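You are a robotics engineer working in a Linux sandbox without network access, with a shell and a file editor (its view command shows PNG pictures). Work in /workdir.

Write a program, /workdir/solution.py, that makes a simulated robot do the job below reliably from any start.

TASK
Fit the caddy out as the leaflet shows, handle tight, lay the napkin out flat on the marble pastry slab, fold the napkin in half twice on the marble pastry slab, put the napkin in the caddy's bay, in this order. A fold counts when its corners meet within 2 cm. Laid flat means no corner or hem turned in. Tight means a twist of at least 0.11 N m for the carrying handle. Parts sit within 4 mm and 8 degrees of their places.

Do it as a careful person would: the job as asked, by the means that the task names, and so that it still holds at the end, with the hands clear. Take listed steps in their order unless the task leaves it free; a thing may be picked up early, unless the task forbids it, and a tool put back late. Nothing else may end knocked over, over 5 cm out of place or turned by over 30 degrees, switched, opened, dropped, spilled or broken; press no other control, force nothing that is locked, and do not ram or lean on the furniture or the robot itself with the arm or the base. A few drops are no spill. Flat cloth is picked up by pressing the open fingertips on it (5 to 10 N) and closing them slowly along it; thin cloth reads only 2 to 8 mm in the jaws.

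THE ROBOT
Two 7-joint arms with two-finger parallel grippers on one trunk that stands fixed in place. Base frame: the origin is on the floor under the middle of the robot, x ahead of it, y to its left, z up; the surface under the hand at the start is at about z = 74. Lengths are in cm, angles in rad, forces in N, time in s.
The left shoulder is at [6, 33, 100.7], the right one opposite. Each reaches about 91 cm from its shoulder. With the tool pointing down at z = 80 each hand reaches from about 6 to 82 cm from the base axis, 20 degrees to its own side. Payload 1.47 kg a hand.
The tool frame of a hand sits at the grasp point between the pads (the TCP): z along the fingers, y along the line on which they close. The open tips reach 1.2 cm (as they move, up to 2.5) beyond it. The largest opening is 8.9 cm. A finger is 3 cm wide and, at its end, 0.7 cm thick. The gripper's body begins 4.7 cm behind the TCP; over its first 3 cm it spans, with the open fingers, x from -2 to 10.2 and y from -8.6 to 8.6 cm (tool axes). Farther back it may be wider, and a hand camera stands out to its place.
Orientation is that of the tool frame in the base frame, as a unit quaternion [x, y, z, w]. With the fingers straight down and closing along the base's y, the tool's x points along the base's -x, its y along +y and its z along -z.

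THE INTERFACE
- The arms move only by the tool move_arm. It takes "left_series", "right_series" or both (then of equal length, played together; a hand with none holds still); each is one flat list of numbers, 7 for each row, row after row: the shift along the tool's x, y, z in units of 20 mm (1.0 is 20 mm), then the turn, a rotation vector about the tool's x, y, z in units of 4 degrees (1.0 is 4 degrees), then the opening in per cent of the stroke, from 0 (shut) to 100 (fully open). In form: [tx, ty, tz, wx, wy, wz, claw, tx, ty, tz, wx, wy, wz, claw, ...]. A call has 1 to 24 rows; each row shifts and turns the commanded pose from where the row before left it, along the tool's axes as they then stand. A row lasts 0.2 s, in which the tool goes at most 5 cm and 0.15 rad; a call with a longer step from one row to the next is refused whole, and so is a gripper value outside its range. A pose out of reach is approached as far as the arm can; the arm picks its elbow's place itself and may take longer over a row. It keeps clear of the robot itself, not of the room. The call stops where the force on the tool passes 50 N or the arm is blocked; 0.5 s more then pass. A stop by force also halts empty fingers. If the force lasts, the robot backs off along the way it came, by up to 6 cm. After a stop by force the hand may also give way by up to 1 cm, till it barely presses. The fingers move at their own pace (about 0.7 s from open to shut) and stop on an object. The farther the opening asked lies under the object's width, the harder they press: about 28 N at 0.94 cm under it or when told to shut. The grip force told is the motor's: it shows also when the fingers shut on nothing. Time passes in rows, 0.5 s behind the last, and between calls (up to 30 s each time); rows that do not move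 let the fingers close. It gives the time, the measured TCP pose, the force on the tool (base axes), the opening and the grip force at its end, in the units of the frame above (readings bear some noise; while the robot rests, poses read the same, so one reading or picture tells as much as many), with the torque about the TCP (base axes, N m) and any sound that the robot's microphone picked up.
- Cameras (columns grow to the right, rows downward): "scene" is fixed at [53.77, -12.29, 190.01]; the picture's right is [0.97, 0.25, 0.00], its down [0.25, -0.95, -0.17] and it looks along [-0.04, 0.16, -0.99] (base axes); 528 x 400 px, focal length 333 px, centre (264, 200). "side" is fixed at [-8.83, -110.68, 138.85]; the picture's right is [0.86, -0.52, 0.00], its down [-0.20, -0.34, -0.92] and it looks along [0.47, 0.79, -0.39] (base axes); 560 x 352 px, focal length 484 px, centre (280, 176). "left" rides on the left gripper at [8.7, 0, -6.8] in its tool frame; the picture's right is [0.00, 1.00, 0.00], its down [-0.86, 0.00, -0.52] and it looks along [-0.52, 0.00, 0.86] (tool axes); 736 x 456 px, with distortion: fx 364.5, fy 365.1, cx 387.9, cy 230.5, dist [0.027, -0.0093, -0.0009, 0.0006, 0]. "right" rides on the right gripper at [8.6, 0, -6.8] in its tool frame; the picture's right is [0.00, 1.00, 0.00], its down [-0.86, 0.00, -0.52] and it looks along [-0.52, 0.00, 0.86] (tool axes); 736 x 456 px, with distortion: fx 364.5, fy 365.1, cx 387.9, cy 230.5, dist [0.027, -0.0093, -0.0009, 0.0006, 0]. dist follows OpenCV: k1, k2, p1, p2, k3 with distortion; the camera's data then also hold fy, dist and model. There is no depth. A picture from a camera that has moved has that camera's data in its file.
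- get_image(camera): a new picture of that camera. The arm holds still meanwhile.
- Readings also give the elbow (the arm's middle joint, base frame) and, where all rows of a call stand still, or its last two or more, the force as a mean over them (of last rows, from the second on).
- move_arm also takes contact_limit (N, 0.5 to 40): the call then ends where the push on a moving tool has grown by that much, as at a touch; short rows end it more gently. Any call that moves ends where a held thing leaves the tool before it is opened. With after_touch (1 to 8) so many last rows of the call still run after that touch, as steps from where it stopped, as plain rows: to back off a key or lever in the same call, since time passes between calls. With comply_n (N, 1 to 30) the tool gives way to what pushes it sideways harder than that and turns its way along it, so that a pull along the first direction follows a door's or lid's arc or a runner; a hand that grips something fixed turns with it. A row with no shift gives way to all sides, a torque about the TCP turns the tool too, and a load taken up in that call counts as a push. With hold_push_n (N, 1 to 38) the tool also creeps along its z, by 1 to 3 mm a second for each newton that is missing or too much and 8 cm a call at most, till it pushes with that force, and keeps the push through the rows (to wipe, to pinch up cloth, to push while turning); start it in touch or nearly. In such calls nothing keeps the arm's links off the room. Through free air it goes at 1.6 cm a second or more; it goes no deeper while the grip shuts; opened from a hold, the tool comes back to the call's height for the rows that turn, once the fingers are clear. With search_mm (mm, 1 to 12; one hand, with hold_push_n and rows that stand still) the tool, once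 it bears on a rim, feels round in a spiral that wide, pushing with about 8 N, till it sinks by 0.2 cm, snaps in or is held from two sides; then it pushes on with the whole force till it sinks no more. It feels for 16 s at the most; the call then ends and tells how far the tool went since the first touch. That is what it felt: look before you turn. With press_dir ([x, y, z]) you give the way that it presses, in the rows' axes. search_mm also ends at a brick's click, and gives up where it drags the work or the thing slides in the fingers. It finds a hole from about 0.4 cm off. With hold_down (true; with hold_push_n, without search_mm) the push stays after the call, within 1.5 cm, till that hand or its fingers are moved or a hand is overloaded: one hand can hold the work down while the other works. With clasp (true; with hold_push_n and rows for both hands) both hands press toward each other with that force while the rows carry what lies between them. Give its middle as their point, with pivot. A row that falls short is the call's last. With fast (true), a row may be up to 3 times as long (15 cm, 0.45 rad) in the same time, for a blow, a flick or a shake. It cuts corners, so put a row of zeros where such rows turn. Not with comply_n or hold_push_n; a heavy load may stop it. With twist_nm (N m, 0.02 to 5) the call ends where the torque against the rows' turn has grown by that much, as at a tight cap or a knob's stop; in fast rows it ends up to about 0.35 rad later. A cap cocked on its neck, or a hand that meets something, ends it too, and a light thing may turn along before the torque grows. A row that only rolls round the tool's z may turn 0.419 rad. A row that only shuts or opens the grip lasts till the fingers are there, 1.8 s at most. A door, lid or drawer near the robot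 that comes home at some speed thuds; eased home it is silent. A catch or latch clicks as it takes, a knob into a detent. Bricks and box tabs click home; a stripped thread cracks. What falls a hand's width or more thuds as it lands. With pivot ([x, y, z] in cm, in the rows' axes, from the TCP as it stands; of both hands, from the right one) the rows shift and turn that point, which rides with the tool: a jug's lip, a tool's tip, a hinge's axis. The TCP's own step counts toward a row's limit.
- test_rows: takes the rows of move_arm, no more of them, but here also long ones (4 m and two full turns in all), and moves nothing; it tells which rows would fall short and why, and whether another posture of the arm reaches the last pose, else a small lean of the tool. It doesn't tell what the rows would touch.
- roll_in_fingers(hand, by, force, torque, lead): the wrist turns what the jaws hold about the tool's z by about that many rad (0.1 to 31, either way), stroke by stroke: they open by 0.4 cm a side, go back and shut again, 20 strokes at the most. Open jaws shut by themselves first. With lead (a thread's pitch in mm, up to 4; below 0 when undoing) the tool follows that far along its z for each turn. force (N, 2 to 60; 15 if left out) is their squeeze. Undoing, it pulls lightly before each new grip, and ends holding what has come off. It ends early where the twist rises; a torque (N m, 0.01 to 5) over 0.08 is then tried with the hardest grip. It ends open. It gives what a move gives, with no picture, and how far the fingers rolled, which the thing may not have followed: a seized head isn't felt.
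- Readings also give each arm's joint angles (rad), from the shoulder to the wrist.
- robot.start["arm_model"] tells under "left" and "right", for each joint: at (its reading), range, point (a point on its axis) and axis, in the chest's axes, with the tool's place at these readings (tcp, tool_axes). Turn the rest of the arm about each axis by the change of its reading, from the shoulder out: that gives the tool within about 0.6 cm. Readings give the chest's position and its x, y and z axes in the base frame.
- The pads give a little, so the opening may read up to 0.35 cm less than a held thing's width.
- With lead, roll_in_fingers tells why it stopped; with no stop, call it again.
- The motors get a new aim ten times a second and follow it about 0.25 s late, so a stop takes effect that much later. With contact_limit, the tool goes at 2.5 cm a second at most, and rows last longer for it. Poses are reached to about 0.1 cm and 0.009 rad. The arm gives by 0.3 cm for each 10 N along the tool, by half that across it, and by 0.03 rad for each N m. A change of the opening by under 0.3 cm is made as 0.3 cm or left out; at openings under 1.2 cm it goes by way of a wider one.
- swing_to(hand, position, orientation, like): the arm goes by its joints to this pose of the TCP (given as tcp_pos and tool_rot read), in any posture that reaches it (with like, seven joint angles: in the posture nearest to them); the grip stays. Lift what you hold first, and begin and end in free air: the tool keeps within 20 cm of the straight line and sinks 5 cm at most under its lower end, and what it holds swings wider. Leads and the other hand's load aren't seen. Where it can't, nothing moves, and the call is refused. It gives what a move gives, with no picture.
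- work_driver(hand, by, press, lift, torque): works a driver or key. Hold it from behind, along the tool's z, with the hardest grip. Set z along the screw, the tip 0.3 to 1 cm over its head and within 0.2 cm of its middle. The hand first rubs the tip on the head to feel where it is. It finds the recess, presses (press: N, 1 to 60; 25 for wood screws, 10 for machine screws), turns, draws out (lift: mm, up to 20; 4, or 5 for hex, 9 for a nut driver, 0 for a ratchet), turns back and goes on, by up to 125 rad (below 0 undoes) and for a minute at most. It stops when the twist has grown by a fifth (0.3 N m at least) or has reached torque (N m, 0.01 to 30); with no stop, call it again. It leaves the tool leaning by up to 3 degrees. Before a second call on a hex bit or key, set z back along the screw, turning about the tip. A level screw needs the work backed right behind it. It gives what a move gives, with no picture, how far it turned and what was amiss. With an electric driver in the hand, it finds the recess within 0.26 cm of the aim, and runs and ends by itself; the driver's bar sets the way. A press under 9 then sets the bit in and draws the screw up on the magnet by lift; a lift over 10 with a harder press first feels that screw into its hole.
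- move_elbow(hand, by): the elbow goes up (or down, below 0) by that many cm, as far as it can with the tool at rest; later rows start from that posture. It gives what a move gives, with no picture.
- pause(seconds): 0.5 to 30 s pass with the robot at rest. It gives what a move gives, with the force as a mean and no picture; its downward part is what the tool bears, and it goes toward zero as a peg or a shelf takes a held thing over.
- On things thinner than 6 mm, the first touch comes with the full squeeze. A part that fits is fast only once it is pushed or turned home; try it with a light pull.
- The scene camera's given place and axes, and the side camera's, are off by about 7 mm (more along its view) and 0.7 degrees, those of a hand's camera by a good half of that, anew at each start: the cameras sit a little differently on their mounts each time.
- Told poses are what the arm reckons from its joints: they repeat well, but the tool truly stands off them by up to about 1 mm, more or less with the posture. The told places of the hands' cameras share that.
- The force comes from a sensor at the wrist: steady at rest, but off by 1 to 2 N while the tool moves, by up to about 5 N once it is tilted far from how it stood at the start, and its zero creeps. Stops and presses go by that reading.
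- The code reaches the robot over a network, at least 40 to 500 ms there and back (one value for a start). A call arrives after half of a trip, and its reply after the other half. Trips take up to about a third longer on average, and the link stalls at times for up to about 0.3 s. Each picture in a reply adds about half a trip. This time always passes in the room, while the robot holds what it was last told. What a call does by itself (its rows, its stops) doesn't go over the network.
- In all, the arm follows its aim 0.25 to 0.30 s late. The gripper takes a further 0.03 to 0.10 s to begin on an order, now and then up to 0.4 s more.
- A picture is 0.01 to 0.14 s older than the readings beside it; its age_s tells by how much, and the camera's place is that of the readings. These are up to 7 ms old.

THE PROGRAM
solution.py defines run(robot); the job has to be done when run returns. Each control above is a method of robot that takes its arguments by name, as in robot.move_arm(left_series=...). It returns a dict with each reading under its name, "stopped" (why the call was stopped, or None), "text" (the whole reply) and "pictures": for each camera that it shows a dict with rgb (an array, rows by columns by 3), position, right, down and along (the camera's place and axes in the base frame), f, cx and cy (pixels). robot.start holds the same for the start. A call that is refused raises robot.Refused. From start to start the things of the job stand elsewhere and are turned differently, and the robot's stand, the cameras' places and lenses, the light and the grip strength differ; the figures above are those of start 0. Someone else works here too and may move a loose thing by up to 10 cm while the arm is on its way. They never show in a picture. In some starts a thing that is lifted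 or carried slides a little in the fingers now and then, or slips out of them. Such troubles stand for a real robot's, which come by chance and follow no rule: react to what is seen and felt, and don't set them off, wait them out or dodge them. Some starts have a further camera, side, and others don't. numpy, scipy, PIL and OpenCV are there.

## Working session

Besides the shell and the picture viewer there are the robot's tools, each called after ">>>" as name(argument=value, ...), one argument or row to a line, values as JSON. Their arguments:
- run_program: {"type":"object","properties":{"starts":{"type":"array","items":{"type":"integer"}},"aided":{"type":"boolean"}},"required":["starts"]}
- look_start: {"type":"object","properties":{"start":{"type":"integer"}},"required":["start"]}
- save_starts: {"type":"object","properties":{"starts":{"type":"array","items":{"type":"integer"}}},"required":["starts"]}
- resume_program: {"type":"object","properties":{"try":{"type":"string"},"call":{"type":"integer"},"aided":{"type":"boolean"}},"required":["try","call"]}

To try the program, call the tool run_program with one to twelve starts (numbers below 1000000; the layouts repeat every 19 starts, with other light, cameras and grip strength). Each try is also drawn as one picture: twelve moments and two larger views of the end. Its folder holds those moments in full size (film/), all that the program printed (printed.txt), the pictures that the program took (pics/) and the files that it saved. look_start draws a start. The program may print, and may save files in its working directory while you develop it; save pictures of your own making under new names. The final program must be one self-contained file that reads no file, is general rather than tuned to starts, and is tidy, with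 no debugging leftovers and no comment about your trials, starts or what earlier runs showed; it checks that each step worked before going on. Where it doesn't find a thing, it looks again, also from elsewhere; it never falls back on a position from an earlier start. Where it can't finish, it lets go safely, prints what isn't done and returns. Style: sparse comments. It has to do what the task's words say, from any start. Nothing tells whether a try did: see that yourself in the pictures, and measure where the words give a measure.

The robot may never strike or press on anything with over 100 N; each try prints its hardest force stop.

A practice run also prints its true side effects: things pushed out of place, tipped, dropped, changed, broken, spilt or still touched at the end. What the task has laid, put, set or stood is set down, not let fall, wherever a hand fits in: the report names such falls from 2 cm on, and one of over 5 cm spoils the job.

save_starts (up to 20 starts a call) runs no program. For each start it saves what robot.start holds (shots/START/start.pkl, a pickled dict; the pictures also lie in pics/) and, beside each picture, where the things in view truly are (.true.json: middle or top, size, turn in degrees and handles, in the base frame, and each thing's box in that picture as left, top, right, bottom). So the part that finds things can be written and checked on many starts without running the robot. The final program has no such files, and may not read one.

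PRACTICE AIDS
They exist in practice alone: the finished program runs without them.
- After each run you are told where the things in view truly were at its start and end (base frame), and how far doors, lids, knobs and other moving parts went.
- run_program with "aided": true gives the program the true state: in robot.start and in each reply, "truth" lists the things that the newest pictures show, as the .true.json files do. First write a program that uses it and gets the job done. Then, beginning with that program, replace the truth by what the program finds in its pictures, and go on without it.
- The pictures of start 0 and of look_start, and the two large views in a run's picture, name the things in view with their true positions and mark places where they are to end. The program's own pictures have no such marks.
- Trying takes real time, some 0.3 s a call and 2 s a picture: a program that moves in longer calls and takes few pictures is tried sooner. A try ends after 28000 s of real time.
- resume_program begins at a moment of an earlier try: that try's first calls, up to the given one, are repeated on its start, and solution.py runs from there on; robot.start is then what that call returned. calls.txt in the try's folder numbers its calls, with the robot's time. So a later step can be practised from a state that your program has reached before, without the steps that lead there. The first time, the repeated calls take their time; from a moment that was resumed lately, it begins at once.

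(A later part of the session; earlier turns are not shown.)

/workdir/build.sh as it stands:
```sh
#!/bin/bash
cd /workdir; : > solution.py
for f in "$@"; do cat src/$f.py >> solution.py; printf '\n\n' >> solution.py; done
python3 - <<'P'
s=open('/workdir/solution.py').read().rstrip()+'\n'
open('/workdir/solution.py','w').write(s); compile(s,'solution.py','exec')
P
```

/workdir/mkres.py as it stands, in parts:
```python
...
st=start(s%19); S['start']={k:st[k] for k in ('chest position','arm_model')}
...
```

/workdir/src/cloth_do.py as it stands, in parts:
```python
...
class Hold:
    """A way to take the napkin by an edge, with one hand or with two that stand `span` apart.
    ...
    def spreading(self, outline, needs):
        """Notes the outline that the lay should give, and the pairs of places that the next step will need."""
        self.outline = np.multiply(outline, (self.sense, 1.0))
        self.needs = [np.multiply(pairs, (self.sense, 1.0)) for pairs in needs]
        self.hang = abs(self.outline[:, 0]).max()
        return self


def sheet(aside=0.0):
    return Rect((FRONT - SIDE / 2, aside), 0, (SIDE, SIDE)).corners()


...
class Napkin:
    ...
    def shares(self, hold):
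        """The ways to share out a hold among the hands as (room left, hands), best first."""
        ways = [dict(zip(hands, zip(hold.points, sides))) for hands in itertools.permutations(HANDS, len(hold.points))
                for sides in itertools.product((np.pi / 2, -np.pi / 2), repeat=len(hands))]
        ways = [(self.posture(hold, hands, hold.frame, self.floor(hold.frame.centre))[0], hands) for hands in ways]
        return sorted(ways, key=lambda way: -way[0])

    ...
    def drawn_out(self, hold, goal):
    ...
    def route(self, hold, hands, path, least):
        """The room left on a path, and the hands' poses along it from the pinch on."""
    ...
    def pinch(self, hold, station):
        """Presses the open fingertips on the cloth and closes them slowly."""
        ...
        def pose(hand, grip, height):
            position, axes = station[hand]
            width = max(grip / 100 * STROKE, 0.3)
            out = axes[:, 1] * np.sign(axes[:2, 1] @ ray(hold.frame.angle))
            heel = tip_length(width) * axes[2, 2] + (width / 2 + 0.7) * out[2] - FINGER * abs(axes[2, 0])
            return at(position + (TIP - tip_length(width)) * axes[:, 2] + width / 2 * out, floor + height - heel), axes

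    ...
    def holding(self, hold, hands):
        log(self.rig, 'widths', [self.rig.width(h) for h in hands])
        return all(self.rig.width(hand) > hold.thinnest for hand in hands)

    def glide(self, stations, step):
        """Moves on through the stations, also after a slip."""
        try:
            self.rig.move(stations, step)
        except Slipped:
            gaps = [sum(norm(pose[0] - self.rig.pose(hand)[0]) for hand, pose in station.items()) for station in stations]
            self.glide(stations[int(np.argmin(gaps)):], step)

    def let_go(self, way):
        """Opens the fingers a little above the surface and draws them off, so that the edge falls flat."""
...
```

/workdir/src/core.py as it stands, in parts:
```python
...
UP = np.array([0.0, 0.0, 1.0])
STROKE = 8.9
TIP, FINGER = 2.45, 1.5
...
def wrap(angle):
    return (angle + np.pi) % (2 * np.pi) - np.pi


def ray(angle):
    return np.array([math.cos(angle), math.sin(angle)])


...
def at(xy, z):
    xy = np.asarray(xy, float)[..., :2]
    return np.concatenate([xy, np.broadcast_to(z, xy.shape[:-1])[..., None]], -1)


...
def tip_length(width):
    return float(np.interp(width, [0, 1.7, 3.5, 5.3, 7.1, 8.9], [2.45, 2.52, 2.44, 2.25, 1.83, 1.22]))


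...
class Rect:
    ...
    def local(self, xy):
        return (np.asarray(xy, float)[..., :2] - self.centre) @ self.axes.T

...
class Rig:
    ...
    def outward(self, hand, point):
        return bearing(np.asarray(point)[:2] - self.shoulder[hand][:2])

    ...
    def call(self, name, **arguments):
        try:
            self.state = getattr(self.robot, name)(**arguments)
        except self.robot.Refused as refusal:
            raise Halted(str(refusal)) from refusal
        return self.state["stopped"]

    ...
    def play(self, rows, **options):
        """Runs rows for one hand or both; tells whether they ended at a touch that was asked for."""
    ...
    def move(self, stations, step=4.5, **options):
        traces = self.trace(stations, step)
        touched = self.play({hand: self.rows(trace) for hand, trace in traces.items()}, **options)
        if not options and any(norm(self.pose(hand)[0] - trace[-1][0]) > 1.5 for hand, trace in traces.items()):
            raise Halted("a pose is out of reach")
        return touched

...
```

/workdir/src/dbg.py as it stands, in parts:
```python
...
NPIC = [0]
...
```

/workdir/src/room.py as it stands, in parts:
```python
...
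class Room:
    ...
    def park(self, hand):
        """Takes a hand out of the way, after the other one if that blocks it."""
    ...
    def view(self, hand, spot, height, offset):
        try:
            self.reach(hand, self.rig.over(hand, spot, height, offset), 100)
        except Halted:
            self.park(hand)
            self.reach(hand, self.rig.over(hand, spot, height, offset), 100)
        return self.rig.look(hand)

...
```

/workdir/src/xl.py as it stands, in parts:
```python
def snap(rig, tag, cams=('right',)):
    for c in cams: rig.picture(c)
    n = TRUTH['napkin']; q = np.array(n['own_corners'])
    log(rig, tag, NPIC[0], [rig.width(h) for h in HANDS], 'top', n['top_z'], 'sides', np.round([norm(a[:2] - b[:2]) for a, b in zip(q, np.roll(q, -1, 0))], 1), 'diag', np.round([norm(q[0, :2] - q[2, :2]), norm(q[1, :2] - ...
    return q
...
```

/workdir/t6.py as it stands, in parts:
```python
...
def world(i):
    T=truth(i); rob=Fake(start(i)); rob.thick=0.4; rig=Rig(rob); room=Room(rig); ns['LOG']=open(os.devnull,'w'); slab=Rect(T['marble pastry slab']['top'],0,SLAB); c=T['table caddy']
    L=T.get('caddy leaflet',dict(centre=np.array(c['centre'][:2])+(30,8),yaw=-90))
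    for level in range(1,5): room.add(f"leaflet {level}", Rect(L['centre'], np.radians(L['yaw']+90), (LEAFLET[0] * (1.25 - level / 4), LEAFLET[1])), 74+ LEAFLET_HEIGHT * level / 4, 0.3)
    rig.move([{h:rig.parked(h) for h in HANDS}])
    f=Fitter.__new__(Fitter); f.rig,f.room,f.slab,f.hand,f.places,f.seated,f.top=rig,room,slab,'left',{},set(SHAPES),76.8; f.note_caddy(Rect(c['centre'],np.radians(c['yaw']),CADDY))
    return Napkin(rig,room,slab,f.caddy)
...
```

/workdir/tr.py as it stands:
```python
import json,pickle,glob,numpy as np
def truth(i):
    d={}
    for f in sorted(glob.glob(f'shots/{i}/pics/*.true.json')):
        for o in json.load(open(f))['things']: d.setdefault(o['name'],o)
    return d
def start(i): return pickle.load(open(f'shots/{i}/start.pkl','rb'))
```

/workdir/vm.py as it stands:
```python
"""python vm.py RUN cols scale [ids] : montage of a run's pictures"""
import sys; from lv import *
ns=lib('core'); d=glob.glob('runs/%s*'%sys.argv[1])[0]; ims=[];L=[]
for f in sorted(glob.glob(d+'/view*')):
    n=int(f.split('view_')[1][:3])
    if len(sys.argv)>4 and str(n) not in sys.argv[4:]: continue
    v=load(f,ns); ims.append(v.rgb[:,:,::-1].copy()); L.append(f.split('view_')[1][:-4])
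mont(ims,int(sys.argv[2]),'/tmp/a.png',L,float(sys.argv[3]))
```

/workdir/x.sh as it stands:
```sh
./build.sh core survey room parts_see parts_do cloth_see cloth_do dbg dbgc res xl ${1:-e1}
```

```bash
cd /workdir; cat runs/050_start66/log.txt; python vm.py 050 3 0.8 2 3 4 5 6 8 9 10 12
```

```text
[553/1533] now 1 [8.84, 8.88] top 76.1 sides [33.1, 27.2, 30.2, 24.2] diag [43.0, 38.2] z [0.7, 0.5, 0.1, 2.1]
[558/1541] before 2 [8.84, 8.88] top 76.1 sides [33.1, 27.2, 30.2, 24.2] diag [43.0, 38.2] z [0.7, 0.5, 0.1, 2.1]
[568/1565] stroke [-0.5, 0.5, 4.5] [0.04, 0.18, -0.01] 0.01
[568/1567] mid 3 [8.84, 2.36] top 76.6 sides [33.1, 27.3, 31.6, 25.0] diag [43.2, 39.9] z [0.7, 0.5, 0.1, 2.6]
[570/1572] stroke [-0.4, 0.7, 4.8] [0.04, 0.26, 0.0] 0.01
[570/1574] mid 4 [8.84, 4.24] top 75.9 sides [33.1, 27.3, 33.9, 26.4] diag [43.2, 42.7] z [0.7, 0.5, 0.1, 0.3]
[573/1585] stroke [-0.3, 0.8, 5.0] [0.13, 0.27, -0.02] 0.01
[573/1588] mid 5 [8.84, 7.64] top 75.9 sides [33.1, 27.3, 33.4, 26.2] diag [43.2, 42.2] z [0.7, 0.5, 0.1, 1.6]
[579/1599] corner stroked 6 [8.84, 8.88] top 75.9 sides [33.1, 27.3, 33.3, 26.2] diag [43.2, 42.1] z [0.7, 0.5, 0.1, 1.7]
[579/1601] now 7 [8.84, 8.88] top 75.9 sides [33.1, 27.3, 33.3, 26.2] diag [43.2, 42.1] z [0.7, 0.5, 0.1, 1.7]
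[589/1626] stroke [0.9, -1.6, 5.2] [-0.08, 0.11, 0.02] 0.01
[589/1628] mid 8 [8.84, 2.72] top 75.7 sides [32.9, 27.1, 33.3, 26.8] diag [43.5, 41.9] z [0.6, 0.6, 0.1, 1.7]
[591/1636] stroke [0.2, -1.8, 5.0] [-0.06, 0.05, 0.01] 0.01
[591/1639] mid 9 [8.84, 4.76] top 76.2 sides [32.4, 33.4, 33.3, 31.5] diag [46.5, 45.8] z [1.7, 1.5, 0.1, 1.7]
[594/1652] stroke [0.4, -4.9, 4.2] [0.05, 0.11, 0.06] 0.01
[594/1655] mid 10 [8.84, 8.48] top 75.9 sides [32.8, 33.4, 33.2, 33.2] diag [47.7, 46.1] z [0.2, 0.9, 0.1, 1.9]
[599/1668] hem stroked 11 [8.84, 8.88] top 75.9 sides [32.8, 33.4, 33.2, 33.2] diag [47.7, 46.1] z [0.2, 0.9, 0.1, 1.9]
[608/1684] LOOK 13 open 1.0 top 75.9 gaps [32.9, 33.2, 33.3, 33.4, 46.1, 47.7] z [74.2, 74.9, 74.1, 75.9] area 1.01 size [32.99, 33.12] side 32.04 flaws [0.78, 0.44] cut 0 hems [[33, 2.0], [33, 2.0], [34, 2.0], [34, 2.0]]
```

View /tmp/a.png

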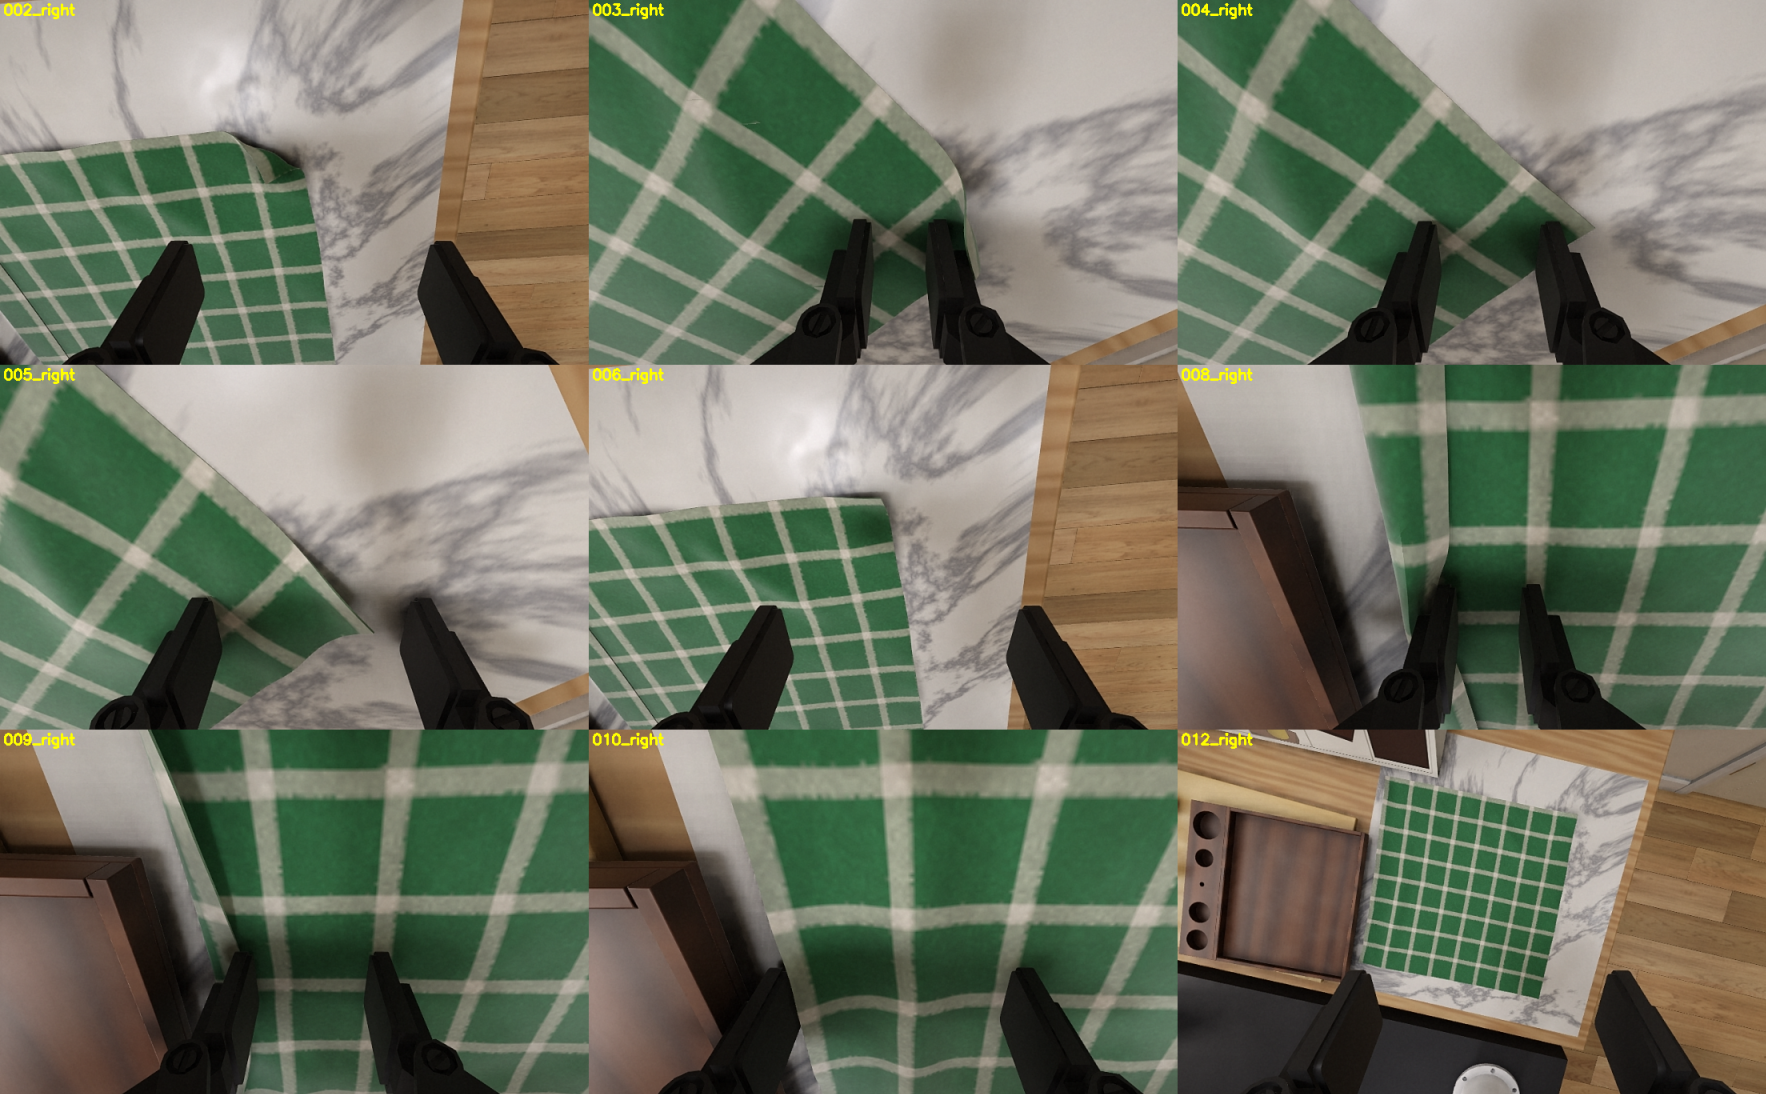

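```bash
cd /workdir
cat >> src/xl.py <<'E'
def square(rig, angle):
    q = snap(rig, 'square')[:, :2]
    e = q - np.roll(q, 1, 0); a = np.angle(((e @ [1, 1j]) ** 4).sum()) / 4
    a += np.pi / 2 * round(wrap(angle - a) / (np.pi / 2)); f = Rect(q.mean(0), a); f.size = 2 * abs(f.local(q)).mean(0); return f
def overview(nap, tag):
    nap.room.park('left'); out = ray(nap.rig.outward('right', nap.centre))
    nap.room.view('right', nap.centre + 4 * out, 45, -4 * out); NPIC[0] -= 1; return snap(nap.rig, tag)
E
cat > src/e1.py <<'E'
def main(rig, nap):
    for depth, o, mode in ((3.4, 54, 'press'), (3.4, 54, 'drop'), (1.6, 45, 'press'), (1.6, 45, 'drop')):
        f = square(rig, np.pi); edge = f.world((f.size[0] / 2, 0))
        hold = Hold('hem', edge, ray(f.angle), depth, 28.6, 1, 0.0, o)
        path = nap.drawn_out(Hold.spreading(hold, sheet(), []), Rect(nap.slab.centre + (-16.5 + depth + 1, 0), np.pi))
        hands = nap.shares(hold)[0][1]; score, st = nap.route(hold, hands, path, -9)
        nap.pinch(hold, st[0]); nap.holding(hold, st[0]); nap.glide(st[1:11], 4.5); rig.call('pause', seconds=1.0); nap.holding(hold, st[0])
        snap(rig, 'hang', ('side',) if 'side' in rig.robot.start['pictures'] else ('scene',))
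        nap.glide(st[11:], 4.5); way = ray(np.pi)
        if mode == 'drop': nap.let_go(way)
        else:
            low = {h: (at(p + at(2 * way, 0), rig.table + TIP + 0.1), r) for h, (p, r) in st[-1].items()}
            nap.glide([low], 1.5); snap(rig, 'down', ('right',))
            grips = np.linspace(0, 70, 11); w = grips / 100 * STROKE
            rows = {h: [[0, np.sign(r[:2, 1] @ way) * (b - a) / 4, (tip_length(a) - tip_length(b)) / 2, 0, 0, 0, g] for a, b, g in zip(w, w[1:], grips[1:])] for h, (p, r) in low.items()}
            with suppress(Slipped): rig.play({h: [[0] * 7] * 2 for h in low}, hold_push_n=5)
            with suppress(Slipped): rig.play(rows, hold_push_n=5)
            rig.move([{h: (rig.pose(h)[0] + 5 * UP, None) for h in low}])
        overview(nap, f'{depth} {mode}')
E
python mkres.py 013 57 | cut -c1-50; ./x.sh e1
```

```text
{'right': [0.2564309644541883, -0.0655871008574024
```

>>> resume_program(
  try="013_start57",
  call=178,
  aided=true,
)

```text
start 57: the program ran to its end; ended at 668 s after 76 calls; force stops 0; side effects: none; picture: runs/051_start57/film.png
truly, at the start (base frame, cm): table caddy middle [49.7, 17.4, 75.9], turned -173.0 degrees; salt shaker middle [47.1, 45.4, 78.3], turned 26.0 degrees; pepper shaker middle [29.7, 27.0, 78.3], turned -6.0 degrees; toothpick holder middle [54.3, 36.6, 78.1], turned -55.0 degrees; mustard pot middle [40.3, 42.1, 77.1], turned 21.0 degrees; mustard pot lid middle [48.0, 36.5, 76.3], turned -90.0 degrees; carrying handle middle [54.0, 42.7, 81.1], turned -90.0 degrees; napkin middle [59.7, -26.4, 75.8], its own corners [[60.0, -35.2, 74.1], [51.9, -27.5, 74.2], [65.6, -15.0, 74.1], [74.9, -27.7, 74.1]], 31% lying open; marble pastry slab top [49.5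, -19.5, 74.0], turned 90.0 degrees; caddy's bay top [49.3, 20.3, 75.6], turned -173.0 degrees; small maple board middle [43.5, 25.5, 74.5], turned -90.0 degrees; handle block middle [54.0, 42.7, 75.8], turned -90.0 degrees; caddy leaflet middle [80.1, 14.1, 87.3], turned -89.0 degrees
truly, at the end (base frame, cm): table caddy middle [49.7, 17.4, 75.9], turned -173.0 degrees; salt shaker middle [47.1, 45.4, 78.3], turned 26.0 degrees; pepper shaker middle [29.7, 27.0, 78.3], turned -6.0 degrees; toothpick holder middle [54.3, 36.6, 78.1], turned -55.0 degrees; mustard pot middle [40.3, 42.1, 77.1], turned 21.0 degrees; mustard pot lid middle [48.0, 36.5, 76.3], turned -90.0 degrees; carrying handle middle [54.0, 42.7, 81.1], turned -90.0 degrees; napkin middle [40.9, -17.6, 74.7], its own corners [[55.4, -22.0, 74.1], [39.6, -30.8, 74.2], [38.2, -2.0, 75.6], [29.8, -5.0, 74.1]], 44% lying open; marble pastry slab top [49.5, -19.5, 74.0], turned 90.0 degrees; caddy's bay top [49.4, 20.3, 75.6], turned -173.0 degrees; handle block middle [54.0, 42.7, 75.8], turned -90.0 degrees; small maple board middle [43.5, 25.5, 74.5], turned -90.0 degrees
```

```bash
cd /workdir; cat runs/051_start57/log.txt | grep -v square; python vm.py 051 4 0.62
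```

```text
[508/40] widths [0.2, 0.2]
[515/67] widths [0.2, 0.2]
[515/69] hang 2 [0.2, 0.2] top 108.1 sides [0.9, 32.5, 1.2, 30.6] diag [31.6, 31.5] z [4.4, 30.8, 31.4, 7.2]
[521/102] down 3 [0.2, 0.2] top 75.8 sides [26.7, 33.2, 24.8, 32.6] diag [43.3, 40.1] z [0.1, 0.0, 0.7, 1.3]
[536/151] 3.4 press 4 [8.88, 8.88] top 75.7 sides [26.2, 32.0, 26.6, 32.4] diag [43.2, 40.0] z [0.1, 0.1, 0.3, 1.3]
[554/195] widths [0.2, 0.24]
[561/230] widths [0.2, 0.24]
[561/232] hang 6 [0.24, 0.2] top 108.8 sides [0.6, 31.1, 1.7, 30.4] diag [31.5, 29.9] z [11.2, 24.5, 27.3, 13.5]
[579/285] 3.4 drop 7 [8.88, 8.88] top 76.4 sides [13.5, 32.9, 16.2, 32.1] diag [37.7, 33.6] z [0.1, 0.1, 0.9, 1.3]
[596/323] widths [0.2, 0.16]
[602/354] widths [0.2, 0.16]
[602/355] hang 9 [0.16, 0.2] top 107.8 sides [2.4, 32.6, 2.7, 32.2] diag [34.9, 29.9] z [21.6, 14.4, 15.5, 20.6]
[607/384] down 10 [0.16, 0.2] top 75.8 sides [7.4, 33.3, 4.4, 32.3] diag [36.3, 29.8] z [0.1, 1.0, 0.9, 1.7]
[622/428] 1.6 press 11 [8.88, 8.88] top 75.8 sides [7.5, 33.2, 4.3, 32.4] diag [36.3, 29.8] z [0.1, 1.0, 0.9, 1.7]
[644/516] widths [0.16, 0.8]
[650/549] widths [0.16, 0.2]
[650/551] hang 13 [0.2, 0.16] top 107.9 sides [10.1, 27.9, 2.0, 18.8] diag [20.8, 25.9] z [8.7, 30.5, 32.9, 33.4]
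[667/599] 1.6 drop 14 [8.88, 8.88] top 77.3 sides [18.1, 28.8, 8.9, 30.7] diag [26.4, 27.6] z [0.1, 0.2, 1.6, 0.1]
```

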